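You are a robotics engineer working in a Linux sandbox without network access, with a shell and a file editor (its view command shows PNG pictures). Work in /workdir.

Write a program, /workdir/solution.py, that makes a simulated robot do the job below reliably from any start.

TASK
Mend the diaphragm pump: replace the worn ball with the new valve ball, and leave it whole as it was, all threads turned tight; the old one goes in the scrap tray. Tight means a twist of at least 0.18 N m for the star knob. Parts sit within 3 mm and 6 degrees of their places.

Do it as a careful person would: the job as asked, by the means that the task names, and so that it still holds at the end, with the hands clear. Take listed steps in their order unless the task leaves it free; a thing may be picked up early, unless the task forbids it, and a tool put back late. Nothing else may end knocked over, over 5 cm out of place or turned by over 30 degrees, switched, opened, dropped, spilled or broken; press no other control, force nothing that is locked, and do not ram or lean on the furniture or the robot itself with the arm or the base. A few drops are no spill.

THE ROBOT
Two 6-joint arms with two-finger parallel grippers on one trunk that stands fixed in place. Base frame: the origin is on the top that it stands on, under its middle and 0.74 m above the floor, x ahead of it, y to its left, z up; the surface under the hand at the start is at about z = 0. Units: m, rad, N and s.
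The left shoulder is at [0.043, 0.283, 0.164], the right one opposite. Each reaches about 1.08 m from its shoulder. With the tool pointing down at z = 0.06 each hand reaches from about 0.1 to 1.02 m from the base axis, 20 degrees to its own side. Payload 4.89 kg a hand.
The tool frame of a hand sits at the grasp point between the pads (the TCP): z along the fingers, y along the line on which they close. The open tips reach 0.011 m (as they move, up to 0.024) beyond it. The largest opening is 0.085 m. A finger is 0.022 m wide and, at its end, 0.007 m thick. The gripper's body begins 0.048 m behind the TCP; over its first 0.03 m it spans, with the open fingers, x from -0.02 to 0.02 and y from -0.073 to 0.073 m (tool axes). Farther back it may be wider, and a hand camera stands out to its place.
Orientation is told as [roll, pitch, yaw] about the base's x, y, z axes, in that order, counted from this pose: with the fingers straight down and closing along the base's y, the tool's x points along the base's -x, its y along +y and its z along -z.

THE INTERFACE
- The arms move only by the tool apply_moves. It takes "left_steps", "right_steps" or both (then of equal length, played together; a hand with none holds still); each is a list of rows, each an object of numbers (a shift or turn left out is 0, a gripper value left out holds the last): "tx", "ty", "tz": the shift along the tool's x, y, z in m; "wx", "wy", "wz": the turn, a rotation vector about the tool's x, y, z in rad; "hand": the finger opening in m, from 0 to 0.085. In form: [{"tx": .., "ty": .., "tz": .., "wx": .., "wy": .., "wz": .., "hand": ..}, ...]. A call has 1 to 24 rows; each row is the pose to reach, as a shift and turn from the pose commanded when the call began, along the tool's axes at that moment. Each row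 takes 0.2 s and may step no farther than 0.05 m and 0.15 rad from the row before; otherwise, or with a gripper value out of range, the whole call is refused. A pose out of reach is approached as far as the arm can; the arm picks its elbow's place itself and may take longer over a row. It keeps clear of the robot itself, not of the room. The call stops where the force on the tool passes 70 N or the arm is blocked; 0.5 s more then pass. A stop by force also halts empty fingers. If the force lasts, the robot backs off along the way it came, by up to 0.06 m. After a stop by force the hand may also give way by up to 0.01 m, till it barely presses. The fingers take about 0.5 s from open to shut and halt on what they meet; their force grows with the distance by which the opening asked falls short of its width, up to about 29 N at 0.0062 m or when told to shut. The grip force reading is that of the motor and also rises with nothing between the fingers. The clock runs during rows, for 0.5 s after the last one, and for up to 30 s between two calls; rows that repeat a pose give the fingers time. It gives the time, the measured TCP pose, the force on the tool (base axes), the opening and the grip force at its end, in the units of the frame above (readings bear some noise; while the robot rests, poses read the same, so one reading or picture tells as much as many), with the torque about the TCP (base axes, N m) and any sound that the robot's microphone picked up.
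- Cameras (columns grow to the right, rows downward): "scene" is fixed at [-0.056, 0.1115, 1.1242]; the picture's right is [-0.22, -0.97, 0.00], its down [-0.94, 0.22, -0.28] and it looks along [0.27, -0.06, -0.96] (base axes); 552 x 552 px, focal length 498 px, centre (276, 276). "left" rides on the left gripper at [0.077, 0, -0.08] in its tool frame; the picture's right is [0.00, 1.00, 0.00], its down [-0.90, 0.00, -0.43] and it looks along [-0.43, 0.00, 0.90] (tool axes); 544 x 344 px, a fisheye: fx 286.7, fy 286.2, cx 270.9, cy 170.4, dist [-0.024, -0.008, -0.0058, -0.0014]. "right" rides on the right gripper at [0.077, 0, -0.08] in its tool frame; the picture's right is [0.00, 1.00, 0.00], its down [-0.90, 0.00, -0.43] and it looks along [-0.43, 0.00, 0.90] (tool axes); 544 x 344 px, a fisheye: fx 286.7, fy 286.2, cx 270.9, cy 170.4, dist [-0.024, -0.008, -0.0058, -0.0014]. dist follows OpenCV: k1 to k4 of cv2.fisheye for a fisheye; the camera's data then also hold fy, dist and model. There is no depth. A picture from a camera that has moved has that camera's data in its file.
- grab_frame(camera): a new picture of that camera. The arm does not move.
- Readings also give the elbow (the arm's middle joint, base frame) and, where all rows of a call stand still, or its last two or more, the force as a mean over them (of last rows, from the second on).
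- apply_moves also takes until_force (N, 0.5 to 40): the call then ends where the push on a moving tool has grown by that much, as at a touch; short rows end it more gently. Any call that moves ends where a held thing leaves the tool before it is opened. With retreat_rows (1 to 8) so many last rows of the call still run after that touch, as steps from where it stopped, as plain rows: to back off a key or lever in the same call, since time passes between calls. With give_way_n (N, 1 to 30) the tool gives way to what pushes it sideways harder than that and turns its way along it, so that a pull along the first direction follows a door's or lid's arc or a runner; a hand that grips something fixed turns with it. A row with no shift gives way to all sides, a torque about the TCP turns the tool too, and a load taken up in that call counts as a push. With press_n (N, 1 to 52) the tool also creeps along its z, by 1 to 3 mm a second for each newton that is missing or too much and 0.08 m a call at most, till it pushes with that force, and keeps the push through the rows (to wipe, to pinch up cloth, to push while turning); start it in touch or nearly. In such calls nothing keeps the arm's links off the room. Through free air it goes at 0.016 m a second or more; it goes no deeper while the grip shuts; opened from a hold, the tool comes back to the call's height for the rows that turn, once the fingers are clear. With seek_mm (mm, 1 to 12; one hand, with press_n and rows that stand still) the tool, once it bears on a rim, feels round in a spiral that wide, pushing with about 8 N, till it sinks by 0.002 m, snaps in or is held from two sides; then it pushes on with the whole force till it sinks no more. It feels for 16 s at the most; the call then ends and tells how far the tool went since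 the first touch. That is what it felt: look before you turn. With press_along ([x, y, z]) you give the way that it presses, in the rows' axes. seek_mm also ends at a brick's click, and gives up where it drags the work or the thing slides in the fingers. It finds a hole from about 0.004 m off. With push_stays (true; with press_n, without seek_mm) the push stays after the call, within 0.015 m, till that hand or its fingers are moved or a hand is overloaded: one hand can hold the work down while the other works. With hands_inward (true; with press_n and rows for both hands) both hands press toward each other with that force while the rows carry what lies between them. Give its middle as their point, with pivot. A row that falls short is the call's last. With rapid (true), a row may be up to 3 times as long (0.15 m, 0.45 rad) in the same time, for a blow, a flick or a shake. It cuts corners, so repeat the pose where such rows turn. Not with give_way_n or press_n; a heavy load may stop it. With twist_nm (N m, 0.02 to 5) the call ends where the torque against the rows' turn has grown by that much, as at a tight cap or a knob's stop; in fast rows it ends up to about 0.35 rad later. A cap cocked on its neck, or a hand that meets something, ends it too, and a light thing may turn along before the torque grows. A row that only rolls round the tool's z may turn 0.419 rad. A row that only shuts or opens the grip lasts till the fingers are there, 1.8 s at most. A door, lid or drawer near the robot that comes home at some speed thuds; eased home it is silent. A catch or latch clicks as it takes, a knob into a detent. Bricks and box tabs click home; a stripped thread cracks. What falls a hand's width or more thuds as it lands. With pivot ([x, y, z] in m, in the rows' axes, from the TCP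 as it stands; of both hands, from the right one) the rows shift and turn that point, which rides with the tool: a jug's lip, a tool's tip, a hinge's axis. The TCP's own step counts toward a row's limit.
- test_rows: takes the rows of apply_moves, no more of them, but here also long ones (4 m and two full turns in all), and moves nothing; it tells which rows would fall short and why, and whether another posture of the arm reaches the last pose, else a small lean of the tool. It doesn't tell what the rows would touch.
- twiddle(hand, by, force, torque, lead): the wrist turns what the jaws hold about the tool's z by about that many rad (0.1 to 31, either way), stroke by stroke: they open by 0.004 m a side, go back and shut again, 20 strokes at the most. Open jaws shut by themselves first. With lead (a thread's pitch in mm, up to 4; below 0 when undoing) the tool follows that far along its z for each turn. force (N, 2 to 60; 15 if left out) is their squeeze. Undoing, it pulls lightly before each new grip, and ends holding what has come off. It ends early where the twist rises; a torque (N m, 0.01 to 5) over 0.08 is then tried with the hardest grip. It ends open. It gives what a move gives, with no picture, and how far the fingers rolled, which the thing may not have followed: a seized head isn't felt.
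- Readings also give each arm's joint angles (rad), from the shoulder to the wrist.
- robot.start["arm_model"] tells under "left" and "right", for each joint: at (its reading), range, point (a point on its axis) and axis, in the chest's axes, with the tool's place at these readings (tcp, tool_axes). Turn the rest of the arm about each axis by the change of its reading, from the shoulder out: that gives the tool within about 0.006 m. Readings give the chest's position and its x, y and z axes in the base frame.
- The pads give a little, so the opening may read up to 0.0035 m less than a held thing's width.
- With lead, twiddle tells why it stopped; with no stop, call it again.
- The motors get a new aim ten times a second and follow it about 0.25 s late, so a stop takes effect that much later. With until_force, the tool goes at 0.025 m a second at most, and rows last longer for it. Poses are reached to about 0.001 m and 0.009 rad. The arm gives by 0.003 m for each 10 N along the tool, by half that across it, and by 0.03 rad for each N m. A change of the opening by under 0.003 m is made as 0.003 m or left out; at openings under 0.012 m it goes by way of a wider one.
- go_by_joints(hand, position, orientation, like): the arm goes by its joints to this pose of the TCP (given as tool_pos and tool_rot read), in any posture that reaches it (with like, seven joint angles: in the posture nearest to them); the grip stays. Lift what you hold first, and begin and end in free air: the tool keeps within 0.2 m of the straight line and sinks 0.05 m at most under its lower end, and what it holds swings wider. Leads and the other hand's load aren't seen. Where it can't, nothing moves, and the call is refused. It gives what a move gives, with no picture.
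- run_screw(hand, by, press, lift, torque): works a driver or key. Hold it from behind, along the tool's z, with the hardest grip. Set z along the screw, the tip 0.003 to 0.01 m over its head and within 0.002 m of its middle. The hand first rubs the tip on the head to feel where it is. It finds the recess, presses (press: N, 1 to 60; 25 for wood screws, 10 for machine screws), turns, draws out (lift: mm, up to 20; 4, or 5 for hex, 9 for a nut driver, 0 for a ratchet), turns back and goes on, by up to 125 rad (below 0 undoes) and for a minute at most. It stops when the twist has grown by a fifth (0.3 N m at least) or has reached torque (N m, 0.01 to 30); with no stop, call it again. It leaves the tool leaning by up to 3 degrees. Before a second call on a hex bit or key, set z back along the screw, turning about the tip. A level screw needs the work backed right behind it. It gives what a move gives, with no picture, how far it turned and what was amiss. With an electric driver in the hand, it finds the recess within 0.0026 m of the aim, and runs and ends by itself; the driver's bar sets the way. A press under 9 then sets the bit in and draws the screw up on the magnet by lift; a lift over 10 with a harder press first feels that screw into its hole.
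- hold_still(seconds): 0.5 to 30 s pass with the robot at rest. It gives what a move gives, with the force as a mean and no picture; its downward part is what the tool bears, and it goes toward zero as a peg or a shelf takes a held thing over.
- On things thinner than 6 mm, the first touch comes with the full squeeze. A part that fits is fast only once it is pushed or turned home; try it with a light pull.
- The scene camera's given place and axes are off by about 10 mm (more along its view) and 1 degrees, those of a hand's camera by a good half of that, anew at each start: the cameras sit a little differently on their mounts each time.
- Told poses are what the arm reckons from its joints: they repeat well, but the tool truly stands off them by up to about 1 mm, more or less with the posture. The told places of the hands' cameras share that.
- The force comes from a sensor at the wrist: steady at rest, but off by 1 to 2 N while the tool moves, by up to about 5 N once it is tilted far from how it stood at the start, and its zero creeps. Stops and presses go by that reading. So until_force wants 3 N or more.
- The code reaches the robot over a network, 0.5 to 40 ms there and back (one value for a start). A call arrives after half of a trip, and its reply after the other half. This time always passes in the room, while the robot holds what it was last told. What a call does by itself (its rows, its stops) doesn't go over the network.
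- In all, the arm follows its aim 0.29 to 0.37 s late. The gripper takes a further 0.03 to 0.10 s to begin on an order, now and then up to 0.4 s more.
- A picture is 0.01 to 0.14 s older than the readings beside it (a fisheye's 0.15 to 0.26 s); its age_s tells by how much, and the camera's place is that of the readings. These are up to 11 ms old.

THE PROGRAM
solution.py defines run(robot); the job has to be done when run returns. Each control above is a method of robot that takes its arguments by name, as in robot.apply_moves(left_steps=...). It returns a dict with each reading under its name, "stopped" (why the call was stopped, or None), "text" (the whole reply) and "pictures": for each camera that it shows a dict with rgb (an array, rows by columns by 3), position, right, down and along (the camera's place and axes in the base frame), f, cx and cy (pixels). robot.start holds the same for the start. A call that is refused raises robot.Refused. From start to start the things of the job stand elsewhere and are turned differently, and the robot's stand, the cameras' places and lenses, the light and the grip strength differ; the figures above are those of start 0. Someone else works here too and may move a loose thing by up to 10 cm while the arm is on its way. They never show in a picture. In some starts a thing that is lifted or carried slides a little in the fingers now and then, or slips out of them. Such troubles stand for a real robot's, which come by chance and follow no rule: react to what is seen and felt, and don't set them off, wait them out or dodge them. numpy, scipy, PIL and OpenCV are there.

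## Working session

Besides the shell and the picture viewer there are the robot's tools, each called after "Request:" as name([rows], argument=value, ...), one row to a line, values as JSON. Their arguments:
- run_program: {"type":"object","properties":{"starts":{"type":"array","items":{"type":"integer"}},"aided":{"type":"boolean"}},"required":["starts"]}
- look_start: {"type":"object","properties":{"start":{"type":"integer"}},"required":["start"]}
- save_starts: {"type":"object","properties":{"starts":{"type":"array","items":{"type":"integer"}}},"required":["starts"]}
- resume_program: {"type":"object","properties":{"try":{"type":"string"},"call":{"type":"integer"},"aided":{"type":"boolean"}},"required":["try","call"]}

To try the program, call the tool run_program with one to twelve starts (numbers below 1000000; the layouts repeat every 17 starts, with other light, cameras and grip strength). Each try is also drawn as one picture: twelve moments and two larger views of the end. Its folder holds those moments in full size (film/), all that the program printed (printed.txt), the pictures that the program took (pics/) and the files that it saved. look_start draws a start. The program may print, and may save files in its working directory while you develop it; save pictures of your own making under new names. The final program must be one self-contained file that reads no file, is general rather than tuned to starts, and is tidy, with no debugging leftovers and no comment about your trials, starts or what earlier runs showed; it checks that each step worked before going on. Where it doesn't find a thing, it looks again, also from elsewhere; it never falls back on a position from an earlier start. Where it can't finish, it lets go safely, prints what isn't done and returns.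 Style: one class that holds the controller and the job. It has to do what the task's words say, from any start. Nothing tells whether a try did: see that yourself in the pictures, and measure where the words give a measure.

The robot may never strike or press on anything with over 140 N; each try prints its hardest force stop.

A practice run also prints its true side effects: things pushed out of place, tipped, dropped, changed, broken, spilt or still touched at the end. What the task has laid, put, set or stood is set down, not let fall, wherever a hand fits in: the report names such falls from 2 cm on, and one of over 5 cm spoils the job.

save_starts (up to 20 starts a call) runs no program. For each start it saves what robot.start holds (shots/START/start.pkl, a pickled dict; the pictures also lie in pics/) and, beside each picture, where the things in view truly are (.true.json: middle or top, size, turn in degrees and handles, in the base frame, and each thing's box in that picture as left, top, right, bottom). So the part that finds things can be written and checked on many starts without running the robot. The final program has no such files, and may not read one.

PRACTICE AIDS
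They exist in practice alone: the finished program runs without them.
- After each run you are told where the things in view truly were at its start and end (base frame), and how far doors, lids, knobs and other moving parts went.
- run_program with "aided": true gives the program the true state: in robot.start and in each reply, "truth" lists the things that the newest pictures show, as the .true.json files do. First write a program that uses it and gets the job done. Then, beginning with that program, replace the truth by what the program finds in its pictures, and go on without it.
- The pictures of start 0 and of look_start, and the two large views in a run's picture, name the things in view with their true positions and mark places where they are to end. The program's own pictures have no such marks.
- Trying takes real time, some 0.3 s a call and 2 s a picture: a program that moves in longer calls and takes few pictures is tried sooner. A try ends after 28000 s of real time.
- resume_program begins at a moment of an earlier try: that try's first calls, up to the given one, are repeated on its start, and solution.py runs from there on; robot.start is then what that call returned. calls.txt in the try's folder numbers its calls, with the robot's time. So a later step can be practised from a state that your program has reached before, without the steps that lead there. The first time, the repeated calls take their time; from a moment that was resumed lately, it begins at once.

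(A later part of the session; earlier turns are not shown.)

```bash
cd /workdir && cat src/a_head.py src/b_vision.py
```

```text
"""Mend the diaphragm pump: open it, swap the worn ball for the new one, close it and tighten it.

Parts are found by fitting their outlines to the hand cameras' pictures, which are first calibrated on the pump.
Hand poses are (x, y, z, yaw, tilt); places of things are 4 x 4 transforms in the base frame.
"""
import contextlib
import itertools
import time
from types import SimpleNamespace

import cv2
import numpy as np
from scipy.spatial import ConvexHull

SIDE = {'left': 1, 'right': -1}
AHEAD = {hand: np.exp(-0.42j * side) for hand, side in SIDE.items()}    # where an arm points, its base joint at zero
FLIP = np.diag([-1., 1., -1., 1.])      # hand frame (z up the wrist, camera at -x) <-> tool frame
TURN = 2 * np.pi
NOTCH = TURN / 10                       # the jaws meet a five-lobed knob alike every 36 degrees
TILTS = np.radians(range(-45, 56, 5))   # how the hand can lean close to the bench
HOVER = 0.06                            # how far the hand stands back from a part to look at it
PATIENCE = 6000                         # s of moving and of computing, after which the job is given up
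SAG = 0.28                              # the share of its lean that the manifold, lifted lying, loses by its weight
TIGHT = 0.3                             # N m; the task asks for 0.18 at least
CELL, MAP = 0.003, 481                  # maps of the bench: the side of a cell, and the cells to a side
ASIDE, FAR_ASIDE = (0.42, 0.42, 0.42, 0, 0), (-0.19, 0.667, 0.42, 2.3, 0)   # where the left hand waits

# How far a guess may be off, in m along and rad about the axes.
FLAT, LOOSE = (0.01, 0.01, 0, 0, 0, 0.3), (0.01, 0.01, 0.006, 0.15, 0.15, 0.3)
ON_STUD, MOUNT_SLACK = (0.0005, 0.0005, 0.003, 0, 0, 0.3), (0.006, 0.006, 0.006, 0.012, 0.012, 0.012)

# The pump's frame lies on the bench under its middle, with y along its length.
DECK, SLEEVE_TOP, STUD_TOP, SEAT_LEVEL = 0.122, 0.156, 0.165, 0.133
STUD, SEAT, PITCH, BALL = 0.098, 0.05, 0.0015, 0.0125
PLATE, TRAY_FLOOR, REST_TOP = 0.01, 0.004, 0.012

KIND = {'pump': 'pump', 'manifold': 'manifold', 'first knob': 'knob', 'second knob': 'knob',
        'new ball': 'ball', 'worn ball': 'ball', 'sound ball': 'ball', 'tray': 'tray', 'rest': 'rest',
        'leaflet': 'leaflet', 'stand': 'stand', 'wall': 'wall', 'room for the manifold': 'manifold'}
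COLOUR = {'pump': 'solid', 'manifold': 'grey', 'first knob': 'dark', 'second knob': 'dark', 'new ball': 'white',
          'worn ball': 'brown', 'sound ball': 'white', 'tray': 'red', 'rest': 'brown', 'leaflet': 'solid'}
GOOD_FIT = {'pump': 0.6, 'manifold': 0.45, 'knob': 0.7, 'ball': 0.7, 'tray': 0.5, 'rest': 0.5, 'leaflet': 0.4}
FAIR_FIT = 0.4
KNOBS = {'first knob': 1, 'second knob': -1}


# -------------------------------------------------------------------- geometry

def rigid(shift=(0, 0, 0), turn=(0, 0, 0)):
    """The transform of a shift and a rotation vector."""
    matrix = np.eye(4)
    matrix[:3, :3] = cv2.Rodrigues(np.array(turn, float))[0]
    matrix[:3, 3] = shift
    return matrix


def frame(x=0., y=0., z=0., yaw=0., tilt=0.):
    """The transform of a pose: a place, a yaw, and a tilt about the turned y axis."""
    c, s, ct, st = np.cos(yaw), np.sin(yaw), np.cos(tilt), np.sin(tilt)
    return np.array([[c * ct, -s, c * st, x], [s * ct, c, s * st, y], [-st, 0, ct, z], [0, 0, 0, 1]])


def pose_of(matrix, yaw_near=0.):
    """The inverse of frame(), with the yaw counted so that it lies within half a turn of yaw_near."""
    yaw = np.arctan2(-matrix[0, 1], matrix[1, 1])
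    yaw += TURN * np.round((yaw_near - yaw) / TURN)
    return np.r_[matrix[:3, 3], yaw, np.arctan2(-matrix[2, 0], matrix[2, 2])]


def turn_of(matrix):
    """The rotation vector of a transform."""
    return cv2.Rodrigues(np.ascontiguousarray(matrix[:3, :3]))[0].ravel()


def carry(matrix, points):
    return points @ matrix[:3, :3].T + matrix[:3, 3]


def apart(one, other):
    """The distance between two places."""
    return np.linalg.norm(one[:3, 3] - other[:3, 3])


def upright(place):
    return place[2, 2] > 0.98


def backed(pose, distance):
    """The pose drawn back along the fingers."""
    return np.r_[carry(frame(*pose), np.array([0, 0, distance])), pose[3:]]


def line(start, goal, step, turn=0.12):
    """Evenly spaced poses from start (left out) to goal."""
    change = goal - start
    count = int(np.ceil(max(np.linalg.norm(change[:3]) / step, np.linalg.norm(change[3:]) / turn) - 1e-6))
    return [start + change * (i + 1) / count for i in range(count)]


def ring(radius, z, count=16, x=0., y=0., phase=0.):
    angle = phase + np.arange(count) * TURN / count
    return np.c_[x + radius * np.cos(angle), y + radius * np.sin(angle), np.full(count, z)]


def lathe(*profile, **ring_options):
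    """The corners of a round block with this profile of (radius, z)."""
    return np.concatenate([ring(radius, z, **ring_options) for radius, z in profile])


def drum(radius, low, high, **ring_options):
    return lathe((radius, low), (radius, high), **ring_options)


def box(half_x, half_y, low, high, x=0., y=0.):
    return np.array([[x + i * half_x, y + j * half_y, z] for i in (-1, 1) for j in (-1, 1) for z in (low, high)])


def laid(points, z):
    """A round block laid down with its axis along y at the height z."""
    return points[:, [0, 2, 1]] + [0, 0, z]


def both_ends(*blocks):
    return [block * [1, end, 1] for block in blocks for end in (-1, 1)]


# Each kind of thing as convex blocks in its own frame: y runs along it, and but for a ball it stands on z = 0.
SHAPE = {
    'pump': [box(0.065, 0.125, 0, PLATE), box(0.022, 0.078, PLATE, 0.03), box(0.03, 0.034, 0.036, 0.095),
             box(0.053, 0.006, 0.04, 0.052), box(0.02, 0.07, 0.1, 0.116),
             np.concatenate([drum(0.014, 0.115, DECK, x=x, y=y, count=12) for x in (-0.009, 0.009) for y in (-STUD, STUD)]),
             *both_ends(laid(lathe((0.03, 0.034), (0.046, 0.047), (0.046, 0.057), (0.028, 0.075)), 0.066),
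                        drum(0.004, DECK, STUD_TOP, y=STUD, count=6),
                        *[drum(0.009, PLATE, 0.016, x=x, y=0.112, count=6) for x in (-0.052, 0.052)])],
    'manifold': [drum(0.0173, 0.042, 0.054, count=6, phase=TURN / 12), drum(0.0108, 0.025, 0.042, count=12),
                 laid(drum(0.01, -SEAT, SEAT, count=12), 0.0225),
                 *both_ends(drum(0.012, 0, 0.034, y=STUD), box(0.008, 0.015, 0.001, 0.014, y=0.078),
                            lathe((0.0212, 0), (0.0212, 0.031), (0.0185, 0.035), y=SEAT))],
    'knob': [drum(0.0085, 0, 0.0124, count=10), drum(0.0133, 0.0124, 0.022, count=10),
             *[carry(frame(yaw=2 * k * NOTCH), np.r_[drum(0.0044, 0.0124, 0.022, x=0.0126, count=12),
                                                     box(0.001, 0.008, 0.0124, 0.022, x=0.008)]) for k in range(5)]],
    'ball': [lathe(*[(1.01 * BALL * np.cos(a), 1.01 * BALL * np.sin(a)) for a in np.linspace(-1.5, 1.5, 11)], count=20)],
    'tray': [box(0.045, 0.065, 0, TRAY_FLOOR), *both_ends(box(0.045, 0.0025, 0, 0.028, y=0.0625)),
             box(0.0025, 0.065, 0, 0.028, x=0.0425), box(0.0025, 0.065, 0, 0.028, x=-0.0425)],
    'rest': [box(0.022, 0.075, 0, REST_TOP)],
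    'leaflet': [box(0.0965, 0.21, 0, 0.003),
                np.r_[box(0.002, 0.21, 0, 0.001, x=-0.0945), box(0.002, 0.21, 0.264, 0.265, x=0.045)],
                np.r_[box(0.09, 0.14, 0, 0.001), box(0.002, 0.14, 0.2, 0.201, x=0.015)]],
    'stand': [drum(0.052, 0, 0.09, count=12), box(0.087, 0.032, 0.08, 0.115, x=-0.015),
              np.r_[box(0.025, 0.025, 0.1, 0.101), box(0.025, 0.025, 0.6, 0.601, x=-0.17)],
              *both_ends(drum(0.08, 0, 0.12, x=0.06, y=0.42, count=8))],
    'wall': [box(0.1, 1, 0, 1.5, x=0.09), box(0.06, 1, 0, 0.12, x=-0.06)],     # with what is stored along it
}
BULK = {**SHAPE, 'knob': [drum(0.018, 0, 0.022, count=10)], 'ball': [drum(0.013, -BALL, BALL, count=8)]}
MIDDLE = {kind: np.concatenate(blocks).mean(axis=0) * [0, 0, 1] for kind, blocks in SHAPE.items()}
PLANES = {kind: [np.unique(np.round(ConvexHull(block).equations, 5), axis=0) for block in blocks]
          for kind, blocks in BULK.items()}

# The ways that a thing can lie on the bench, as (tilt, the yaws to try it at), in degrees.
RESTS = {'knob': [(0, (0, 24, 48)), (180, (0, 24, 48)), *[(tilt, range(0, 360, 30)) for tilt in (50, -58, -90)]],
         'manifold': [(0, (0,)), (50, (0, 180)), (90, (0, 180)), (130, (0, 180)), (180, (0,))], 'leaflet': [(0, (0, 180))]}

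# How a part is held. Its holds are frames with y along the line of the jaws, for when it stands and when it lies;
# they come to be `depth` beyond the TCP. Where those are out of reach, the jaws close on or near its `middle` at one
# of the `rough` yaws. They open to `opening` round the part, and read within `widths` on it when it sits straight.
GRIP = {
    'knob': SimpleNamespace(standing=[frame(z=0.017, yaw=2 * k * NOTCH) for k in range(5)],
                            lying=[frame(z=0.017, yaw=2 * k * NOTCH) @ frame(x=0.004) for k in range(5)],
                            middle=0.014, rough=range(0, 180, 15),
                            depth=0.012, opening=0.047, widths=(0.029, 0.038), symmetry=10),
    'manifold': SimpleNamespace(standing=[frame(z=0.044, yaw=TURN / 4)], lying=[frame(x=0.004, z=0.051)],
                                middle=0.033, rough=[90],
                                depth=0.012, opening=0.056, widths=(0.026, 0.037), symmetry=2),
    'ball': SimpleNamespace(standing=[frame(yaw=k * TURN / 48) for k in range(24)],
                            middle=0, rough=range(0, 180, 15),
                            depth=0.018, opening=0.039, widths=(0.018, 0.028), symmetry=24),
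}


def lowest(kind, place):
    return min(carry(place, block)[:, 2].min() for block in SHAPE[kind])


def footprint(kind, place, size):
    """A map of size x size cells, centred on the origin, that marks what lies under the thing."""
    marks = np.zeros((size, size), np.uint8)
    for block in SHAPE[kind]:
        cells = carry(place, block)[:, 1::-1] / CELL + size // 2
        cv2.fillConvexPoly(marks, cv2.convexHull(np.round(cells).astype(np.int32)), 1)
    return marks


def fingertip(opening):
    return -np.interp(opening, [0.025, 0.05, 0.085], [0.024, 0.021, 0.011])


def finger_blocks(opening):
    half, tip = opening / 2, fingertip(opening)
    return both_ends(box(0.011, 0.004, tip, tip + 0.04, y=half + 0.004),
                     np.r_[box(0.02, 0.016, tip + 0.04, tip + 0.041, y=half + 0.017), box(0.02, 0.035, 0.07, 0.071, y=0.04)])


def hand_spheres(opening):
    """Spheres (x, y, z, radius) in the hand frame that outline the gripper and its camera."""
    half, tip = opening / 2, fingertip(opening)
    edge = np.array([[0.011, half, tip], [0.011, half + 0.007, tip], [0.011, half + 0.009, 0], [0.02, half + 0.033, 0.02],
                     [0.02, 0.07, 0.06], [0.02, 0.067, 0.08]])
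    edge = np.concatenate([edge[:1]] + [np.linspace(a, b, 4)[1:] for a, b in zip(edge, edge[1:])])
    skin = np.concatenate([edge * [i, j, 1] for i in (-1, 0, 1) for j in (-1, 1)] + [ring(0.038, 0.085, 8)])
    bodies = [[0, 0, z, 0.04] for z in (0.115, 0.15, 0.19)] + [[x, 0, 0.096, 0.023] for x in (-0.08, -0.065, 0.037)]
    return np.r_[np.c_[skin, np.zeros(len(skin))], bodies]


def placed(spheres, poses):
    """The hand's spheres at all these poses."""
    return np.concatenate([np.c_[carry(frame(*pose), spheres[:, :3]), spheres[:, 3]] for pose in poses])


def gap(spheres, obstacles):
    """The least distance between the spheres and the obstacles; -1 if a sphere dips into the bench."""
    planes, firsts = obstacles
    if (spheres[:, 2] - spheres[:, 3]).min() < -0.001:
        return -1.
    outside = np.maximum.reduceat(planes[:, :3] @ spheres[:, :3].T + planes[:, 3:], firsts)
    return (outside - spheres[:, 3]).min()


# -------------------------------------------------------------------- pictures

def ramp(values, low, high):
    return np.clip((values - low) / (high - low), 0, 1)


def tones(rgb):
    """For each pixel the logarithms of its warmth (red over blue), tint (purple over green) and lightness."""
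    log = np.log(cv2.GaussianBlur(rgb.astype(np.float32), (0, 0), 0.9) + 8)
    return log @ np.array([[1, 0, -1], [0.5, -1, 0.5], [1 / 3, 1 / 3, 1 / 3]], np.float32).T


def colour_maps(tone):
    """How much each pixel shows of each colour, given its tones counted from the bench's; solid is all but bench."""
    warm, tint, light = np.moveaxis(tone, -1, 0)
    solid = np.maximum(ramp(tint, 0.008, 0.048), ramp(np.abs(warm), 0.1, 0.3))
    bench_near = cv2.dilate(np.exp(light) * (1 - solid), np.ones((7, 7))) + 1e-3
    solid = np.maximum(solid, ramp(np.exp(light) / bench_near, 0.9, 0.2))
    red = ramp(tint, 0.2, 0.38)
    grey = solid * ramp(np.abs(warm), 0.35, 0.2) * (1 - red)
    return {'solid': solid, 'grey': grey, 'white': grey * ramp(light, -0.8, -0.25), 'red': red,
            'dark': solid * ramp(light, 0, -0.6) * (1 - red), 'brown': ramp(warm, 0.2, 0.45) * (1 - red),
            'brass': ramp(warm + 0.4 * light, 0.1, 0.3) * (1 - red), 'shade': ramp(light, 0.8, -2.2)}


def masked(view, pixels):
    """The view with NaN in its colour maps at these pixels."""
    maps = {colour: np.where(pixels, np.nan, shares).astype(np.float32) for colour, shares in view.maps.items()}
    return SimpleNamespace(**{**vars(view), 'maps': maps})


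def lens(view, points):
    """The pixels at which points, given in the camera's axes, appear."""
    radius = np.hypot(points[..., 0], points[..., 1]) + 1e-9
    angle = np.minimum(np.arctan2(radius, points[..., 2]), 1.4)
    bent = angle * np.polyval(np.r_[view.dist[::-1], 1], angle ** 2)
    return (points[..., :2] * (bent / radius)[..., None] * view.focal + view.centre).astype(np.float32)


def sample(image, pixels):
    """The image at a table of pixels; NaN outside it."""
    return cv2.remap(image, pixels, None, cv2.INTER_LINEAR, borderValue=(np.nan,) * 4)


def mean_seen(values, axis=None):
    """The mean over what isn't NaN; 0 where all is."""
    return np.nansum(values, axis=axis) / np.maximum((~np.isnan(values)).sum(axis=axis), 1)


def rim(block, spacing=0.01):
    """Points along the outline of a convex block, given in the camera's axes, and the outward directions there."""
    flat = block[:, :2] / np.maximum(block[:, 2:], 0.01)
    corners = block[cv2.convexHull(flat.astype(np.float32), returnPoints=False)[:, 0]]
    sides = np.roll(corners, -1, 0) - corners
    outward = np.cross(sides, corners)
    size = np.linalg.norm(outward, axis=1) + 1e-12
    run = np.r_[0, np.cumsum(size / (corners ** 2).sum(axis=1))]
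    stations = np.linspace(0, run[-1], 3 + int(run[-1] / spacing), endpoint=False)
    side, share = np.divmod(np.interp(stations, run, np.arange(len(run))), 1)
    side = side.astype(int)
    return corners[side] + sides[side] * share[:, None], (outward / size[:, None])[side]


def silhouette(view, rims):
    marks = np.zeros(view.size, np.float32)
    for points, _ in rims:
        cv2.fillPoly(marks, [np.round(lens(view, points) * 8).astype(np.int32)], 1, shift=3)
    return marks


def edges(view, blocks, colour, reach):
    """Search the picture up to reach pixels across the outline of blocks that are given in the camera's axes.

    For each visible point of the outline this gives the point, its outward direction in pixels a metre, how many
    pixels farther out the best edge lies, that edge's strength, and how solid and how coloured it is just inside.
    Last comes the share of the outline that lies in the picture.
    """
    rims = [rim(block) for block in blocks]
    points, outward = map(np.concatenate, zip(*rims))
    pixel = np.linalg.norm(points, axis=1, keepdims=True) / view.focal[0]
    middle = reach + 3
    steps = np.arange(-middle, middle + 1)
    across = lens(view, points[:, None] + (outward * pixel)[:, None] * steps[:, None])
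    solid, coloured, shade = profiles = np.array([sample(view.maps[key], across) for key in ('solid', colour, 'shade')])
    visible = sample(silhouette(view, rims), across[:, middle + 2:middle + 4]).max(axis=1) < 0.3
    visible &= ~np.isnan(solid[:, middle - 3:middle + 4]).any(axis=1)
    of_solid, of_colour, of_shade = np.nan_to_num(
        profiles[..., :-4] + profiles[..., 1:-3] - profiles[..., 3:-1] - profiles[..., 4:]) / 2.4
    before_other_things = 0.5 * np.tanh(15 * np.abs(of_shade)) * np.nan_to_num(solid[:, 4:])
    drop = np.max([of_solid, of_colour, (of_solid + of_colour) * 0.6, before_other_things], axis=0)
    best = (drop[:, 1:-1] - 0.3 * np.abs(steps[3:-3]) / reach).argmax(axis=1) + 1
    before, peak, after = (drop[np.arange(len(best)), best + k] for k in (-1, 0, 1))
    miss = best - reach - 1 + np.clip((after - before) / np.maximum(2 * (2 * peak - before - after), 1e-3), -1, 1)
    found = points, outward / pixel, miss, peak * (peak > 0.25), solid[:, middle - 3], coloured[:, middle - 3]
    return *(values[visible] for values in found), np.mean(~np.isnan(solid[:, middle]))
```

```bash
cd /workdir && cat src/c_motion.py
```

```text
class PumpMender:
    """Holds the arms' controller, the eyes and the job."""

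    def __init__(self, robot):
        self.robot = robot
        self.now, self.began = robot.start, time.process_time()
        self.arms = {hand: {key: np.array(value, float) for key, value in robot.start['arm_model'][hand].items()}
                     for hand in SIDE}
        self.aim = {hand: self.measured(hand) for hand in SIDE}      # what the arm was last told, as a transform
        self.at = {hand: self.measured_pose(hand) for hand in SIDE}  # the same as a pose
        self.hand = 'right'                                          # the hand at work; the other one waits aside
        self.cramped = False                                         # whether it has to wait far aside
        self.held = None                                             # the name of what it holds
        self.in_hand = np.eye(4)                                     # where that sits, in the hand frame
        self.fallen = None                                           # a part that has slipped out and is yet to be taken up
        self.balked = []                                             # poses at which the jaws did not get a part
        self.vouched = np.eye(4)                                     # a place that two searches have agreed on
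        self.hitches = 0                                             # how often an arm was stopped on its way
        self.where = {'stand': np.eye(4)}                            # the places of all known things
        self.pump_for = {}                                           # the pump's place as each arm reckons it
        self.mount = {hand: np.eye(4) for hand in SIDE}              # corrections to the cameras' told places
        self.bench_tone = {}                                         # the bench's colour in each camera
        self.bench = self.bare = np.zeros((MAP, MAP), np.uint8)      # maps of the bench, and of where it is bare

    # ---------------------------------------------------------------- readings and rows

    def call(self, control, **arguments):
        """Use one of the robot's controls; give the reason why it didn't run to its end, or None."""
        self.now = getattr(self.robot, control)(**arguments)
        return self.now['stopped'] or ('out of reach' if 'hand out of reach' in self.now['text'] else None)

    def mind_the_time(self):
        if self.now['clock'] + time.process_time() - self.began > PATIENCE:
            raise RuntimeError('it takes too long')

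    def read(self, name, hand=None):
        return np.array(self.now[f'{hand or self.hand}_{name}'], float)

    def measured(self, hand):
        roll, pitch, yaw = self.read('tool_rot', hand)
        return frame(*self.read('tool_pos', hand), yaw, pitch) @ rigid(turn=(roll, 0, 0))

    def measured_pose(self, hand):
        joints = self.read('joint angles', hand)
        return pose_of(self.measured(hand), SIDE[hand] * (joints[6] - joints[0]))

    def holds(self, name):
        least, most = GRIP[KIND[name]].widths
        return least < self.read('gripper_width') < most

    def book(self, pose, aim=None, free=False):
        """Book the pose that a move was sent to, and raise InterruptedError if the held part has slipped out.

        The readings correct the booking in free air, and replace it when they are far from it.
        """
        aim = frame(*pose) if aim is None else aim
        miss = np.linalg.inv(aim) @ self.measured(self.hand)
        if np.linalg.norm(miss[:3, 3]) > 0.004 or np.linalg.norm(turn_of(miss)) > 0.03:
            pose, aim = self.measured_pose(self.hand), aim @ miss
        elif free:
            aim = aim @ rigid(miss[:3, 3] * 0.75, turn_of(miss) * 0.3)
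        self.at[self.hand], self.aim[self.hand] = np.array(pose), aim
        if self.held and self.read('gripper_width') < 0.006:
            raise InterruptedError(f'the {self.held} slipped out')

    def rows(self, poses):
        start = np.linalg.inv(self.aim[self.hand] @ FLIP)
        steps = [start @ frame(*pose) @ FLIP for pose in poses]
        return [dict(zip(('tx', 'ty', 'tz', 'wx', 'wy', 'wz'), map(float, np.r_[step[:3, 3], turn_of(step)])))
                for step in steps]

    def send(self, rows, **limits):
        return self.call('apply_moves', **{self.hand + '_steps': rows}, **limits)

    def follow(self, poses, free=True):
        """Run through the poses; tell whether the hand got to the last one."""
        for first in range(0, len(poses), 20):
            batch = poses[first:first + 20]
            rows = self.rows(batch)
            parts = min(5, 1 + int(np.linalg.norm([rows[0][key] for key in ('wx', 'wy', 'wz')]) / 0.14))
            lead_in = [{key: value * part / parts for key, value in rows[0].items()} for part in range(1, parts)]
            stopped = self.send(lead_in + rows)
            self.book(batch[-1], free=free and not stopped)
            if np.linalg.norm(self.at[self.hand] - batch[-1]) > (0.005 if stopped else 0.04):
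                return False
        return True

    def slide(self, goal, step=0.012, free=True):
        return self.follow(line(self.at[self.hand], goal, step) or [goal], free)

    def settle(self, goal):
        """Go to a near pose and trim out what the joints' friction leaves of a sideways miss."""
        for _ in range(3):
            self.slide(goal)
            if np.linalg.norm(self.read('tool_pos')[:2] - goal[:2]) < 0.0006:
                break

    def feel(self, goal, force=3, step=0.0015):
        """Go straight toward goal until something is touched; give the way that was left, or None without a touch."""
        start = self.at[self.hand]
        poses = line(start, goal, step)
        for first in range(0, len(poses), 24):
            batch = poses[first:first + 24]
            if self.send(self.rows(batch), until_force=force):
                way = goal[:3] - start[:3]
                share = (self.read('tool_pos') - start[:3]) @ way / (way @ way)
                self.book(start + (goal - start) * share)
                return (1 - share) * np.linalg.norm(way)
            self.book(batch[-1])
        return None

    def spin(self, angle, lead=0., **limits):
        """Roll the hand about its fingers (clockwise from above is positive), following a thread of pitch lead."""
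        count = max(1, int(np.ceil(abs(angle) / 0.41)))
        turns = angle * np.arange(1, count + 1) / count
        stopped = self.send([{'wz': float(a), 'tz': float(a * lead / TURN)} for a in turns], **limits)
        if stopped or 'press_n' in limits:
            now = self.measured_pose(self.hand)
            angle, sink = self.at[self.hand][3] - now[3], self.at[self.hand][2] - now[2]
        else:
            sink = angle * lead / TURN
        self.book(self.at[self.hand] - [0, 0, sink, angle, 0], self.aim[self.hand] @ frame(z=-sink, yaw=-angle),
                  free=not (lead or limits or stopped))
        return stopped

    def jaws(self, opening):
        self.send([{'hand': float(opening)}])

    # ---------------------------------------------------------------- planning

    def ray(self, pose):
        """Where a pose lies from the working arm's base, as a complex number that is real straight ahead of the arm."""
        return complex(*(pose[:2] - self.arms[self.hand]['point'][0][:2])) / AHEAD[self.hand]

    def posture(self, pose, joints=None):
        """Joint angles and joint places that put the hand at pose, or None where the arm can't."""
        arm, goal = self.arms[self.hand], frame(*pose) @ FLIP
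        chest = np.array(self.robot.start['chest position'])
        joints = np.r_[-SIDE[self.hand] * np.angle(self.ray(pose)), arm['at'][1:]] if joints is None else joints.copy()
        joints[6] = joints[0] + SIDE[self.hand] * pose[3]
        for _ in range(25):
            chain, points, axes = rigid(chest), [], []
            for point, axis, angle in zip(arm['point'], arm['axis'], joints - arm['at']):
                points.append(carry(chain, point))
                axes.append(chain[:3, :3] @ axis)
                link = rigid(turn=axis * angle)
                link[:3, 3] = point - link[:3, :3] @ point
                chain = chain @ link
            tcp = carry(chain, arm['tcp'])
            miss = np.r_[goal[:3, 3] - tcp, turn_of(goal[:3, :3] @ (chain[:3, :3] @ arm['tool_axes'].T).T)]
            if np.linalg.norm(miss) < 0.002:
                low, high = arm['range'].T
                inside = (joints > low + 0.05) & (joints < high - 0.05) | (low == high)
                return (joints, np.array(points)) if inside.all() else None
            jacobian = np.r_[np.cross(axes, tcp - np.array(points)).T, np.transpose(axes)]
            change = jacobian.T @ np.linalg.solve(jacobian @ jacobian.T + 1e-5 * np.eye(6), miss)
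            joints += change * min(1, 0.5 / np.abs(change).max())
        return None

    def from_base(self, hand, points):
        """How far points lie from the axis of this arm's base."""
        return np.linalg.norm(points[..., :2] - self.arms[hand]['point'][0][:2], axis=-1)

    def obstacles(self, without=None):
        """The planes of all known things' blocks, and the index of each block's first plane."""
        blocks = [planes @ np.linalg.inv(place) for name, place in self.where.items() if name not in (self.held, without)
                  for planes in PLANES[KIND[name]]]
        return np.concatenate(blocks), np.cumsum([0] + [len(planes) for planes in blocks[:-1]])

    def arm_fits(self, poses, obstacles):
        """Whether the arm can take these poses with its elbow, forearm and wrist clear of all things."""
        joints = None
        for pose in poses:
            posture = self.posture(pose, joints)
            if posture is None:
                return False
            joints, points = posture
            bends = np.r_[[points[3] + points[1] - points[0]], points[3:6], [backed(pose, 0.242)[:3]]]
            links = np.concatenate([np.linspace(a, b, 5) for a, b in zip(bends, bends[1:])])
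            if gap(np.c_[links, np.full(len(links), 0.06)], obstacles) < 0.005:
                return False
        return True

    def routes(self, goal, margin=0.015):
        """The corner poses of clear ways to goal: back along the fingers, across by a point between, and in again.

        The hand changes level at that point, so that a load goes as low as it can. It keeps the margin from all
        things, or as much of it as a tight spot at either end allows.
        """
        start, obstacles = self.at[self.hand], self.obstacles()
        spheres = hand_spheres(float(self.read('gripper_width')))
        if self.held:
            load = carry(self.in_hand, np.concatenate(BULK[KIND[self.held]])[::3])
            spheres = np.r_[spheres, np.c_[load, np.zeros(len(load))]]

        def clear(a, b):
            return gap(placed(spheres, [a] + self.leg(a, b, 0.015)), obstacles) >= margin

        def levels(end):
            stops = [backed(end, back) for back in np.arange(0, 0.5, 0.0125)]
            rooms = [gap(placed(spheres, [stop]), obstacles) for stop in stops if stop[2] < max(0.47, end[2] + 0.001)]
            least = min(margin, rooms[0] - 0.002, max(0, min(rooms[:5]) - 0.002))
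            rooms = list(itertools.takewhile(lambda room: room >= least, rooms))
            return stops[:len(rooms):2], max(rooms[:20:2])

        def crossing(stops, via, floor):
            legs = ([stop, np.r_[via[:2], stop[2], via[3:]]] for stop in stops if stop[2] >= floor)
            return next((leg for leg in legs if clear(*leg)), None)

        def effort(way):
            corners = np.array([start] + way)[:, :3]
            return np.linalg.norm(np.diff(corners, axis=0), axis=1) @ (1 + (3 if self.held else -0.5) * corners[1:, 2])

        (rise, room_there), (descent, room_back) = levels(start), levels(goal)
        margin = np.clip(min(room_there, room_back) - 0.002, 0.003, margin)
        bow = [start] + self.leg(start, np.r_[goal[:2], start[2], goal[3:]], 0.01)
        for radius, floor in itertools.product((0, 0.08, 0.16), (0, 0.3)):
            ways = []
            for share, detour in itertools.product((0, 0.25, 0.5, 0.75, 1) if radius == 0 else (0.5,),
                                                   ring(radius, 0, 8 if radius else 1)):
                via = bow[round(share * (len(bow) - 1))] + np.r_[detour, 0, 0]
                there, back = crossing(rise, via, floor), crossing(descent, via, floor)
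                if there and back and clear(there[1], back[1]):
                    ways.append(there + back[::-1] + [goal])
            yield from (way for way in sorted(ways, key=effort) if self.arm_fits(self.along(way, 0.05, 0.4), obstacles))

    def leg(self, start, goal, step, turn=0.12):
        """Poses from start (left out) to goal: in a bow round the arm's base if they are level, else straight."""
        if abs(goal[2] - start[2]) > 1e-6:
            return line(start, goal, step, turn)
        base, rays = complex(*self.arms[self.hand]['point'][0][:2]), (self.ray(start), self.ray(goal))
        reach = max(map(abs, rays))
        polar = line(*[np.r_[abs(ray), reach * np.angle(ray), pose[2:]] for ray, pose in zip(rays, (start, goal))], step, turn)
        spots = [base + AHEAD[self.hand] * pose[0] * np.exp(1j * pose[1] / reach) for pose in polar]
        return [np.r_[spot.real, spot.imag, pose[2:]] for spot, pose in zip(spots, polar)]

    def along(self, way, step, turn=0.12):
        return [pose for a, b in zip([self.at[self.hand]] + way, way) for pose in self.leg(a, b, step, turn)]

    def shortfall(self, way):
        """Ask the robot whether its arm can go this way and keep clear of the robot itself; give its objection, or None."""
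        rows, keys = self.rows(self.along(way, 0.2, 0.8)[-24:] or way), ('wx', 'wy', 'wz')
        for before, row in zip(rows, rows[1:]):     # count the turn on past half a turn
            last, turn = np.array([before[key] for key in keys]), np.array([row[key] for key in keys])
            other = turn * (1 - TURN / max(np.linalg.norm(turn), 1e-9))
            if np.linalg.norm(other - last) < np.linalg.norm(turn - last):
                row.update(zip(keys, map(float, other)))
        text = self.robot.test_rows(**{self.hand + '_steps': rows})['text']
        return text if 'fall short' in text else None

    def venture(self, poses):
        """Follow the poses; where the arm doesn't get through, come back the same way."""
        passed = [self.at[self.hand]] + poses
        if self.follow(poses):
            return True
        self.hitches += 1
        reached = np.argmin(np.linalg.norm((passed - self.at[self.hand]) * [1, 1, 1, 0.1, 0.1], axis=1))
        self.follow(self.along(passed[:max(reached, 1)][::-1], 0.04))
        if self.hitches > 6:
            raise RuntimeError('the arms keep being stopped on their way')
        return False

    def travel(self, goal, then=()):
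        """Go to goal by a clear way, provided that the poses then can be reached from there; tell whether that worked."""
        if self.posture(goal) is None:
            return False
        near = np.linalg.norm(goal - self.at[self.hand]) < 0.015
        for way in [[goal]] if near else itertools.islice(self.routes(goal), 30):
            objection = self.shortfall(way + list(then))
            if not objection:
                return self.venture(self.along(way, 0.015 if self.held else 0.04))
            if 'no clear posture' in objection:
                break
        return False

    def withdraw(self):
        """Bring the working hand up and aside, where it is out of the other's way."""
        near, far = np.multiply([ASIDE, FAR_ASIDE], [1, SIDE[self.hand], 1, SIDE[self.hand], 1])
        if not (self.cramped and self.travel(far) or self.travel(near)):
            self.slide(np.r_[self.at[self.hand][:2], near[2], self.at[self.hand][3:]], 0.02)
            if not self.travel(near):
                raise RuntimeError(f'the {self.hand} hand finds no way aside')

    def use(self, hand):
        """Make this hand the working one, and take the pump to be where its arm reckons it."""
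        if hand != self.hand:
            self.withdraw()
            self.hand = hand
            if hand in self.pump_for:
                self.move_pump(self.pump_for[hand])

    def move_pump(self, place):
        shift = place @ np.linalg.inv(self.where['pump'])
        for name in [name for name in self.where if name == 'pump' or self.on_top(name)]:
            self.where[name] = shift @ self.where[name]

    def on_pump(self, y, z):
        return self.where['pump'] @ frame(y=y, z=z)

    def on_top(self, name):
        return self.where[name][2, 3] > DECK - 0.02

    def taken(self, name, place):
        """Whether another thing of this kind is known to be at the place."""
        kind = KIND[name]
        return any(np.linalg.norm(carry(known, MIDDLE[kind]) - carry(place, MIDDLE[kind])) < 0.02
                   for other, known in self.where.items() if other != name and KIND[other] == kind)

    def hands_for(self, *places):
        """The hands that may work at these places: the one that holds something, else both, the nearer one first."""
        middle = np.mean([place[1, 3] for place in places])
        return [self.hand] if self.held else sorted(SIDE, key=lambda hand: -SIDE[hand] * middle - 0.005 * (hand == self.hand))

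    def workable(self, name, options):
        """Of (cost, pose) options for the hand at a part, poses that are clear and differ enough, the best first."""
        spheres, obstacles = hand_spheres(GRIP[KIND[name]].opening), self.obstacles(without=name)
        options = sorted(options, key=lambda option: option[0])
        offered = [] if self.held else list(self.balked)
        for first in range(0, len(options), 400):
            ranked = []
            for cost, pose in options[first:first + 400]:
                room = gap(placed(spheres, [backed(pose, back) for back in np.linspace(0, HOVER, 4)]), obstacles)
                cost += max(0, 0.28 - self.from_base(self.hand, backed(pose, 0.242))) - min(room, 0.025)
                ranked += [(cost + 0.001 * abs(yaw - self.at[self.hand][3]), np.r_[pose[:3], yaw, pose[4]])
                           for yaw in (pose[3] + np.pi) % TURN + np.array([-3, -1, 1]) * np.pi
                           if room > 0.002 and abs(yaw) < 4.5]
            for _, pose in sorted(ranked, key=lambda option: option[0]):
                if all((np.abs(pose - other) > [0.01, 0.01, 0.01, 0.35, 0.15]).any() for other in offered):
                    if self.arm_fits([pose, backed(pose, HOVER)], obstacles):
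                        offered.append(pose)
                        yield pose

    def hover(self, name, options, hands, height=HOVER):
        """Bring the first hand that can over the best of options(); give its working pose, or None."""
        opening = GRIP[KIND[name]].opening
        for hand in hands:
            self.use(hand)
            if not self.held and abs(self.read('gripper_width') - opening) > 0.003:
                self.jaws(opening)
            for pose in itertools.islice(self.workable(name, options()), 60):
                if self.travel(backed(pose, height), then=[backed(pose, -0.006)]):
                    return pose
        return None
```

```bash
cd /workdir && cat src/d_sight.py
```

```text
    # ---------------------------------------------------------------- seeing

    def look(self):
        """A view from the working hand: its camera, and colour maps that are NaN where they tell nothing."""
        self.mind_the_time()
        self.call('hold_still', seconds=0.5)
        picture = self.robot.grab_frame(camera=self.hand)['pictures'][self.hand]
        left, _, right = np.linalg.svd(np.transpose([picture['right'], picture['down'], picture['along']]))
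        view = SimpleNamespace(hand=self.hand, eye=rigid(picture['position']), size=picture['rgb'].shape[:2],
                               focal=np.array([picture['f'], picture['fy']]), dist=np.array(picture['dist']),
                               centre=np.array([picture['cx'], picture['cy']]))
        view.eye[:3, :3] = left @ right
        tone = tones(picture['rgb'])
        view.maps = colour_maps(tone - self.tone_of_bench(view, tone))
        return masked(view, self.hidden(view))

    def covered(self, view, blocks):
        """The pixels that these blocks cover."""
        return silhouette(view, [rim(carry(self.to_camera(view), block)) for block in blocks]) > 0

    def hidden(self, view):
        """The pixels that tell nothing: the lens's border, the fingers with their load, and the leaflet's drawings."""
        blocks = finger_blocks(float(self.read('gripper_width')))
        if self.held:
            blocks += [carry(self.in_hand, block) for block in BULK[KIND[self.held]]]
        marks = self.covered(view, [carry(self.measured(self.hand), block) for block in blocks])
        marks = cv2.dilate(marks.astype(np.uint8), np.ones((11, 11))) > 0
        if 'leaflet' in self.where:
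            in_front = self.covered(view, [carry(self.where['pump'], box(0.025, 0.12, DECK, 0.18))])
            marks |= self.covered(view, [carry(self.where['leaflet'], block) for block in SHAPE['leaflet']]) & ~in_front
        from_centre = np.linalg.norm(np.moveaxis(np.indices(view.size), 0, -1) - view.centre[::-1], axis=-1)
        return marks | (from_centre > view.focal[0])

    def tone_of_bench(self, view, tone):
        """The bench's tones in a picture. A camera's first picture tells them by the greener half of what is below it."""
        if view.hand not in self.bench_tone:
            below = np.array([ring(radius, 0, 60, *view.eye[:2, 3]) for radius in np.arange(0.02, 0.3, 0.01)])
            pixels = sample(tone, lens(view, carry(self.to_camera(view), below))).reshape(-1, 3)
            self.bench_tone[view.hand] = np.median(pixels[pixels[:, 1] < np.nanpercentile(pixels[:, 1], 40)], axis=0)
        bench, pixels = self.bench_tone[view.hand], tone[::4, ::4].reshape(-1, 3)
        pixels = pixels[pixels[:, 2] > np.median(pixels[:, 2]) - 0.3]
        for _ in range(3):
            alike = (np.abs(pixels - bench)[:, :2] < [0.06, 0.02]).all(axis=1)
            if alike.sum() > 200:
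                bench = np.median(pixels[alike], axis=0)
        return bench

    def to_camera(self, view, mount=None):
        return np.linalg.inv(view.eye @ (mount or self.mount)[view.hand])

    def probe(self, views, colour, points):
        """How much of the colour each view shows at a table of points; NaN where it doesn't see them."""
        return np.array([sample(view.maps[colour], lens(view, carry(self.to_camera(view), points))) for view in views])

    def plan(self, views, colour, z):
        """The views redrawn as maps of the level z."""
        x, y = (np.indices((MAP, MAP)) - MAP // 2) * CELL
        return self.probe(views, colour, np.dstack([x, y, np.full_like(x, z)]))

    def map_bench(self, views):
        """Mark where any view shows bare bench; the bench as a whole is the hull of its largest bare stretch."""
        bare = (np.fmin.reduce(self.plan(views, 'solid', 0)) < 0.25).astype(np.uint8)
        self.bare = cv2.morphologyEx(bare, cv2.MORPH_OPEN, np.ones((3, 3)))
        stretches, _ = cv2.findContours(cv2.morphologyEx(bare, cv2.MORPH_OPEN, np.ones((13, 13))),
                                        cv2.RETR_EXTERNAL, cv2.CHAIN_APPROX_SIMPLE)
        if not stretches:
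            raise RuntimeError('the cameras do not show the bench')
        self.bench = cv2.fillConvexPoly(np.zeros_like(bare), cv2.convexHull(max(stretches, key=cv2.contourArea)), 1)
        self.bare &= self.bench

    def place_wall(self):
        """The wall rises from that long side of the bench which is farther from the pump."""
        corners = cv2.boxPoints(cv2.minAreaRect(((np.argwhere(self.bench) - MAP // 2) * CELL).astype(np.float32)))
        centre, middles = corners.mean(axis=0), (corners + np.roll(corners, 1, axis=0)) / 2
        long_sides = sorted(middles, key=lambda middle: np.linalg.norm(middle - centre))[:2]
        back = max(long_sides, key=lambda middle: np.linalg.norm(middle - self.where['pump'][:2, 3]))
        self.where['wall'] = frame(*back, 0, np.arctan2(*(back - centre)[::-1]))
        self.bench &= 1 - footprint('wall', self.where['wall'], MAP)

    def scan(self, views, name, colour, ground, level=0.):
        """Likely places of a thing on a map of its ground: where its footprint has the colour and is set off all round."""
        kind = KIND[name]
        solid = self.plan(views, 'solid', level + 0.012)
        evidence = np.fmin.reduce(solid) * mean_seen(self.plan(views, colour, level + 0.012), axis=0)
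        witnesses = np.minimum((~np.isnan(solid)).sum(axis=0), 3) * ground
        seen = witnesses > 0
        if not seen.any():
            return []
        evidence = np.where(seen, evidence, np.median(evidence[seen])).astype(np.float32)
        size = 2 * int(np.abs(np.concatenate(SHAPE[kind])[:, :2]).max() * 1.3 / CELL) + 13
        yaws = [0.] if kind in ('ball', 'knob') else np.radians(np.arange(-90, 90, 5))
        scores = []
        for yaw in yaws:
            inside = footprint(kind, frame(yaw=yaw), size)
            around = cv2.dilate(inside, None, iterations=5) - cv2.dilate(inside, None, iterations=2)
            scores.append(cv2.filter2D(evidence, -1, inside / inside.sum() - around / around.sum()))
        best, turn = np.max(scores, axis=0) * witnesses / 3, np.argmax(scores, axis=0)
        spots = []
        while best.max() > (0.05 if level else 0.12) and len(spots) < (2 if level else 6):
            row, column = np.unravel_index(best.argmax(), best.shape)
            cv2.circle(best, (int(column), int(row)), max(8, size // 8), 0, -1)
            spot = frame((row - MAP // 2) * CELL, (column - MAP // 2) * CELL, level, yaws[turn[row, column]])
            if not self.taken(name, spot):
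                spots.append(spot)
        return spots

    def past(self, views, names):
        """The views without what these things' upright parts cover of them."""
        blocks = [carry(self.where[name], block) for name in names if name in self.where
                  for block in SHAPE[KIND[name]] if block[:, 2].max() > PLATE]
        return [masked(view, self.covered(view, blocks)) for view in views]

    def guesses(self, views, name):
        """Where a thing may lie, each with the views to try it on: on the bench first, then on top of other things."""
        kind, colour = KIND[name], COLOUR[name]
        if kind not in GRIP:
            yield from ((views, spot) for spot in self.scan(views, name, colour, self.bench))
            return
        low = self.past(views, {'stand', 'pump', 'manifold'} - {name})
        ground = cv2.morphologyEx(self.bare, cv2.MORPH_DILATE if kind == 'ball' else cv2.MORPH_CLOSE, None, iterations=5)
        ground &= self.bench & ~footprint('pump', self.where['pump'], MAP)
        spots = self.scan(self.past(low, ['tray']), name, colour if kind == 'ball' else 'solid', ground)
        for other, level in ('pump', PLATE), ('tray', TRAY_FLOOR), ('rest', REST_TOP):
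            for tone in (('brown', 'shade') if kind == 'knob' else (colour,)) * (other in self.where):
                spots += self.scan(low, name, tone, footprint(other, self.where[other], MAP), level)
        yield from ((low, spot) for spot in spots)
        on_deck = {'ball': itertools.product((-0.011, 0.011), np.linspace(-0.1, 0.1, 17)),
                   'manifold': [(-0.018, 0), (0.018, 0)]}.get(kind, [])
        yield from ((views, self.where['pump'] @ frame(x, y, DECK)) for x, y in on_deck)

    def fit(self, views, name, place, slack, reaches=(10, 6, 3, 2)):
        """Move a thing's outline onto the edges in the views; give the fit's quality, the place and the cameras' mounts.

        slack is how far the place may be off, along and about the base's axes. The closed pump, being large and
        fixed, also serves to correct the mounts.
        """
        blocks, mount = SHAPE[KIND[name]], dict(self.mount)
        slack = np.r_[slack, np.tile(MOUNT_SLACK, 2) * (name == 'pump')]
        if name == 'pump':
            blocks = blocks + [block + [0, 0, DECK] for block in SHAPE['manifold']]
        if KIND[name] == 'ball':
            slack[3:6] = 0
        moved = np.zeros(18)
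        for reach in reaches:
            equations, matched, missing = [], [], [0]
            for view in views:
                to_camera = self.to_camera(view, mount)
                points, outward, miss, strength, solid, coloured, in_picture = edges(
                    view, [carry(to_camera @ place, block) for block in blocks], COLOUR[name], reach)
                arms = points - carry(to_camera, place[:3, 3])
                of_place = np.c_[outward @ to_camera[:3, :3], np.cross(arms, outward) @ to_camera[:3, :3]]
                of_mount = [-np.c_[outward, np.cross(points, outward)] * (hand == view.hand) for hand in SIDE]
                equations.append(np.c_[np.hstack([of_place, *of_mount]) * slack, miss, strength])
                if len(miss) > 10:
                    matched.append(np.mean((np.abs(miss) < 1.5) * ramp(strength, 0.2, 0.5))
                                   * ramp(coloured.mean(), 0.05, 0.25) * min(1, in_picture / 0.7))
                    missing.append(np.mean(solid < 0.3))
            equations, step = np.concatenate(equations), np.zeros(18)
            rows, miss, strength = equations[:, :18], equations[:, 18], equations[:, 19]
            for _ in range(4):
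                weights = strength / (1 + ((miss - rows @ step) / (0.3 * reach)) ** 2) / 4
                step = np.linalg.solve(rows.T @ (rows * weights[:, None]) + np.eye(18), rows.T @ (weights * miss) - moved)
            moved += step
            shift, turn, *of_mounts = np.split(step * slack, [3, 6, 12])
            place = rigid(place[:3, 3] + shift, turn) @ rigid(-place[:3, 3]) @ place
            mount = {hand: mount[hand] @ rigid(change[:3], change[3:]) for hand, change in zip(SIDE, of_mounts)}
        counted = max(min(2, len(views)), len(views) // 3)
        quality = sum(sorted(matched)[-counted:]) / counted - max(missing)
        if name in KNOBS:
            quality -= 0.5 * self.miscoloured(views, place)
        return SimpleNamespace(quality=quality, place=place, mount=mount)

    def miscoloured(self, views, place):
        """How far the views belie that a knob at this place shows a brass neck and a black star."""
        on_neck, on_star = [], []
        for view in views:
            blocks = [carry(place, block) for block in SHAPE['knob']]
            neck, star = self.covered(view, blocks[:1]), self.covered(view, blocks[1:])
            from_above = carry(np.linalg.inv(place), view.eye[:3, 3])[2] > 0
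            on_neck.append(1 - view.maps['brass'][neck & ~(star & from_above)])
            on_star.append(np.maximum(view.maps['brass'], view.maps['red'])[star & (from_above | ~neck)])
        on_neck, on_star = np.concatenate(on_neck), np.concatenate(on_star)
        neck_shows = min(1, 8 * len(on_neck) / max(len(on_star), 1))
        return neck_shows * ramp(mean_seen(on_neck), 0.4, 1) + ramp(mean_seen(on_star), 0.15, 0.7)

    def homes(self, name):
        """The free places on the pump where a part of this kind belongs."""
        kind = KIND[name]
        if kind == 'ball' and not self.on_top('manifold'):
            places = [self.on_pump(end * SEAT, SEAT_LEVEL) for end in (-1, 1)]
        elif kind == 'knob':
            places = [self.on_pump(KNOBS[name] * STUD, SLEEVE_TOP)]
        else:
            places = [self.on_pump(0, DECK)] if kind == 'manifold' else []
        return [place for place in places if not self.taken(name, place)]

    def at_home(self, name, place):
        return any(apart(place, home) < 0.012 for home in self.homes(name))

    def is_home(self, name):
        return self.at_home(name, self.where[name]) and upright(self.where[name])

    def confirm(self, views, name, place):
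        """The place of a thing if the views from above it show it at or close by this one, else None.

        On the pump a ball is known by its colour, and the manifold by the dark hole of its port.
        """
        def seen(colour, radius, z):
            return mean_seen(self.probe(views, colour, carry(place, ring(radius, z))[None]))

        kind, at_home = KIND[name], self.at_home(name, place)
        views = [view for view in views if view.eye[2, 3] - place[2, 3] > 0.6 * apart(view.eye, place) or not at_home]
        if not views:
            return None
        if at_home and kind == 'ball':
            return place if seen(COLOUR[name], 0.008, -0.005) > 0.65 else None
        if at_home and kind == 'manifold':
            return place if seen('shade', 0.004, 0.054) - seen('shade', 0.0115, 0.054) > 0.2 else None
        fits = [self.fit(views, name, place @ frame(yaw=k * NOTCH / 2), ON_STUD if at_home else FLAT)
                for k in ((0, -1, 1, 2) if kind == 'knob' else (0,))]
        best = max(fits, key=lambda fit: fit.quality)
        return best.place if best.quality > (FAIR_FIT if at_home else 0.25) else None

    def locate(self, name, views):
        """The best fit of a thing to the views, in its place on the pump or however it lies."""
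        kind, best = KIND[name], SimpleNamespace(quality=0, place=None)
        if not views:
            return best
        for home in self.homes(name):
            place = self.confirm(views, name, home)
            if place is not None:
                return SimpleNamespace(quality=1, place=place, mount=self.mount)
        rests = [frame(yaw=np.radians(yaw), tilt=np.radians(tilt)) for tilt, yaws in RESTS.get(kind, [(0, (0,))]) for yaw in yaws]
        rests = [rigid([*-carry(rest, MIDDLE[kind])[:2], -lowest(kind, rest)]) @ rest for rest in rests]
        for telling, spot in self.guesses(views, name):
            fits = sorted((self.fit(telling, name, spot @ rest, FLAT) for rest in rests), key=lambda fit: -fit.quality)
            for flat in fits[:2 * (kind in GRIP)]:      # it may lean on something
                loose = self.fit(telling, name, flat.place, LOOSE)
                loose.quality -= 0.12
                fits += [loose] if lowest(kind, loose.place) > spot[2, 3] - 0.003 else []
            fits = [fit for fit in fits if not (self.taken(name, fit.place) or kind == 'ball' and self.at_home(name, fit.place))]
            best = max([best] + fits, key=lambda fit: fit.quality)
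            if kind in GRIP and best.quality > 0.9:
                break
        return best

    def find(self, name, views):
        """Book a thing's place if the views show it clearly; tell whether they do."""
        fit = self.locate(name, views)
        if fit.quality >= GOOD_FIT[KIND[name]]:
            self.where[name], self.mount = fit.place, fit.mount
        return fit.quality >= GOOD_FIT[KIND[name]]

    def look_round(self, spot, hands):
        """Views of a spot from three sides, taken from as near above it as the first hand that can gets."""
        stands = [np.r_[spot[:2] + shift[:2], z] for z in (0.25, 0.33, 0.42) for radius in (0, 0.08, 0.16, 0.24)
                  for shift in ring(radius, 0, 8 if radius else 1)]
        stands.sort(key=lambda stand: np.linalg.norm(stand[:2] - spot[:2]) + stand[2])
        views = []
        for hand in hands:
            self.use(hand)
            middle = SIDE[hand] * -abs(np.arctan2(*(spot[:2] - self.arms[hand]['point'][0][:2])[::-1]))
            yaws = sorted(middle + np.array([-1, 0, 1]) * TURN / 3, reverse=bool(self.at[hand][3] > middle))
            for yaw in yaws:
                poses = (np.r_[stand, yaw, 0] for stand in stands if self.from_base(hand, stand) > 0.27)
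                poses = (pose for pose in poses if gap(placed(hand_spheres(0.085), [pose]), self.obstacles()) > 0.02)
                if any(self.travel(pose) for pose in itertools.islice(poses, 25)):
                    views.append(self.look())
            if len(views) > 1:
                break
        return views

    def search(self, name):
        """Look for a thing round where it was last known, then all over the bench, and go over whatever looks like it.

        The longer the search takes, the poorer a likeness will do.
        """
        last = self.where.get(name, frame(0.2))[:2, 3]
        grid = (np.argwhere(self.bench[20::66, 20::66]) * 66 + 20 - MAP // 2) * CELL
        spots = [last] + sorted(grid, key=lambda spot: np.linalg.norm(spot - last))
        visited, best = [], SimpleNamespace(quality=0)
        while spots:
            spot = spots.pop(0)
            if any(np.linalg.norm(spot - other) < 0.07 for other in visited):
                continue
            visited.append(spot)
            fit = self.locate(name, self.look_round(spot, self.hands_for(frame(*spot))))
            if fit.quality >= FAIR_FIT and all(np.linalg.norm(fit.place[:2, 3] - other) > 0.07 for other in visited):
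                spots.insert(0, fit.place[:2, 3])
                continue
            best = max(best, fit, key=lambda fit: fit.quality)
            if best.quality >= max(FAIR_FIT, GOOD_FIT[KIND[name]] - 0.02 * len(visited)):
                self.where[name], self.mount = best.place, best.mount
                return
        raise RuntimeError(f'the {name} is nowhere to be seen')

    def look_again(self, name):
        """See whether a thing is where it is taken to be, and correct its place; if it isn't, search for it."""
        taken_for = self.where[name]
        place = self.confirm([self.look()], name, taken_for)
        if place is None and apart(taken_for, self.vouched) > 0:
            self.search(name)
            if apart(taken_for, self.where[name]) < 0.005:
                self.vouched = self.where[name]
            return False
        if place is not None and not self.at_home(name, place) and (upright(place) or apart(place, taken_for) > 0.007):
            self.where[name] = place
        self.vouched = np.eye(4)
        return True

    def survey(self):
        """One try at looking over the bench, calibrating both hands' cameras on the pump, and finding all things."""
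        views = []
        for hand, side in SIDE.items():
            self.use(hand)
            for x, y, quarters in (0.17, 0.18, 0), (0.22, 0.24, -1), (0.24, 0.12, -2):
                if self.travel(np.array([x, y * side, 0.42, quarters * side * TURN / 4, 0])):
                    views.append(self.look())
        if not views:
            raise RuntimeError('no hand gets over the bench')
        self.map_bench(views)
        if 'pump' not in self.where and not self.find('pump', views):
            self.search('pump')
        self.where['manifold'] = self.on_pump(0, DECK)
        self.find('leaflet', views)
        for hand in 'right', 'left':
            views += self.look_round(self.where['pump'][:2, 3], [hand])
            fit = self.fit([view for view in views if view.hand == hand], 'pump', self.where['pump'], FLAT, (14, 10, 6, 3, 2, 2))
            if fit.quality < GOOD_FIT['pump']:
                self.pump_for, self.where = {}, {'stand': self.where['stand']}
                self.search('pump')
                return False
            self.pump_for[hand], self.mount = fit.place, fit.mount
            self.move_pump(fit.place)
        self.map_bench(views)
        self.place_wall()
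        for name in 'leaflet', 'rest':
            self.find(name, views)
        for name in [name for name in (*KNOBS, 'tray', 'new ball') if not self.find(name, views)]:
            self.search(name)
        return True
```

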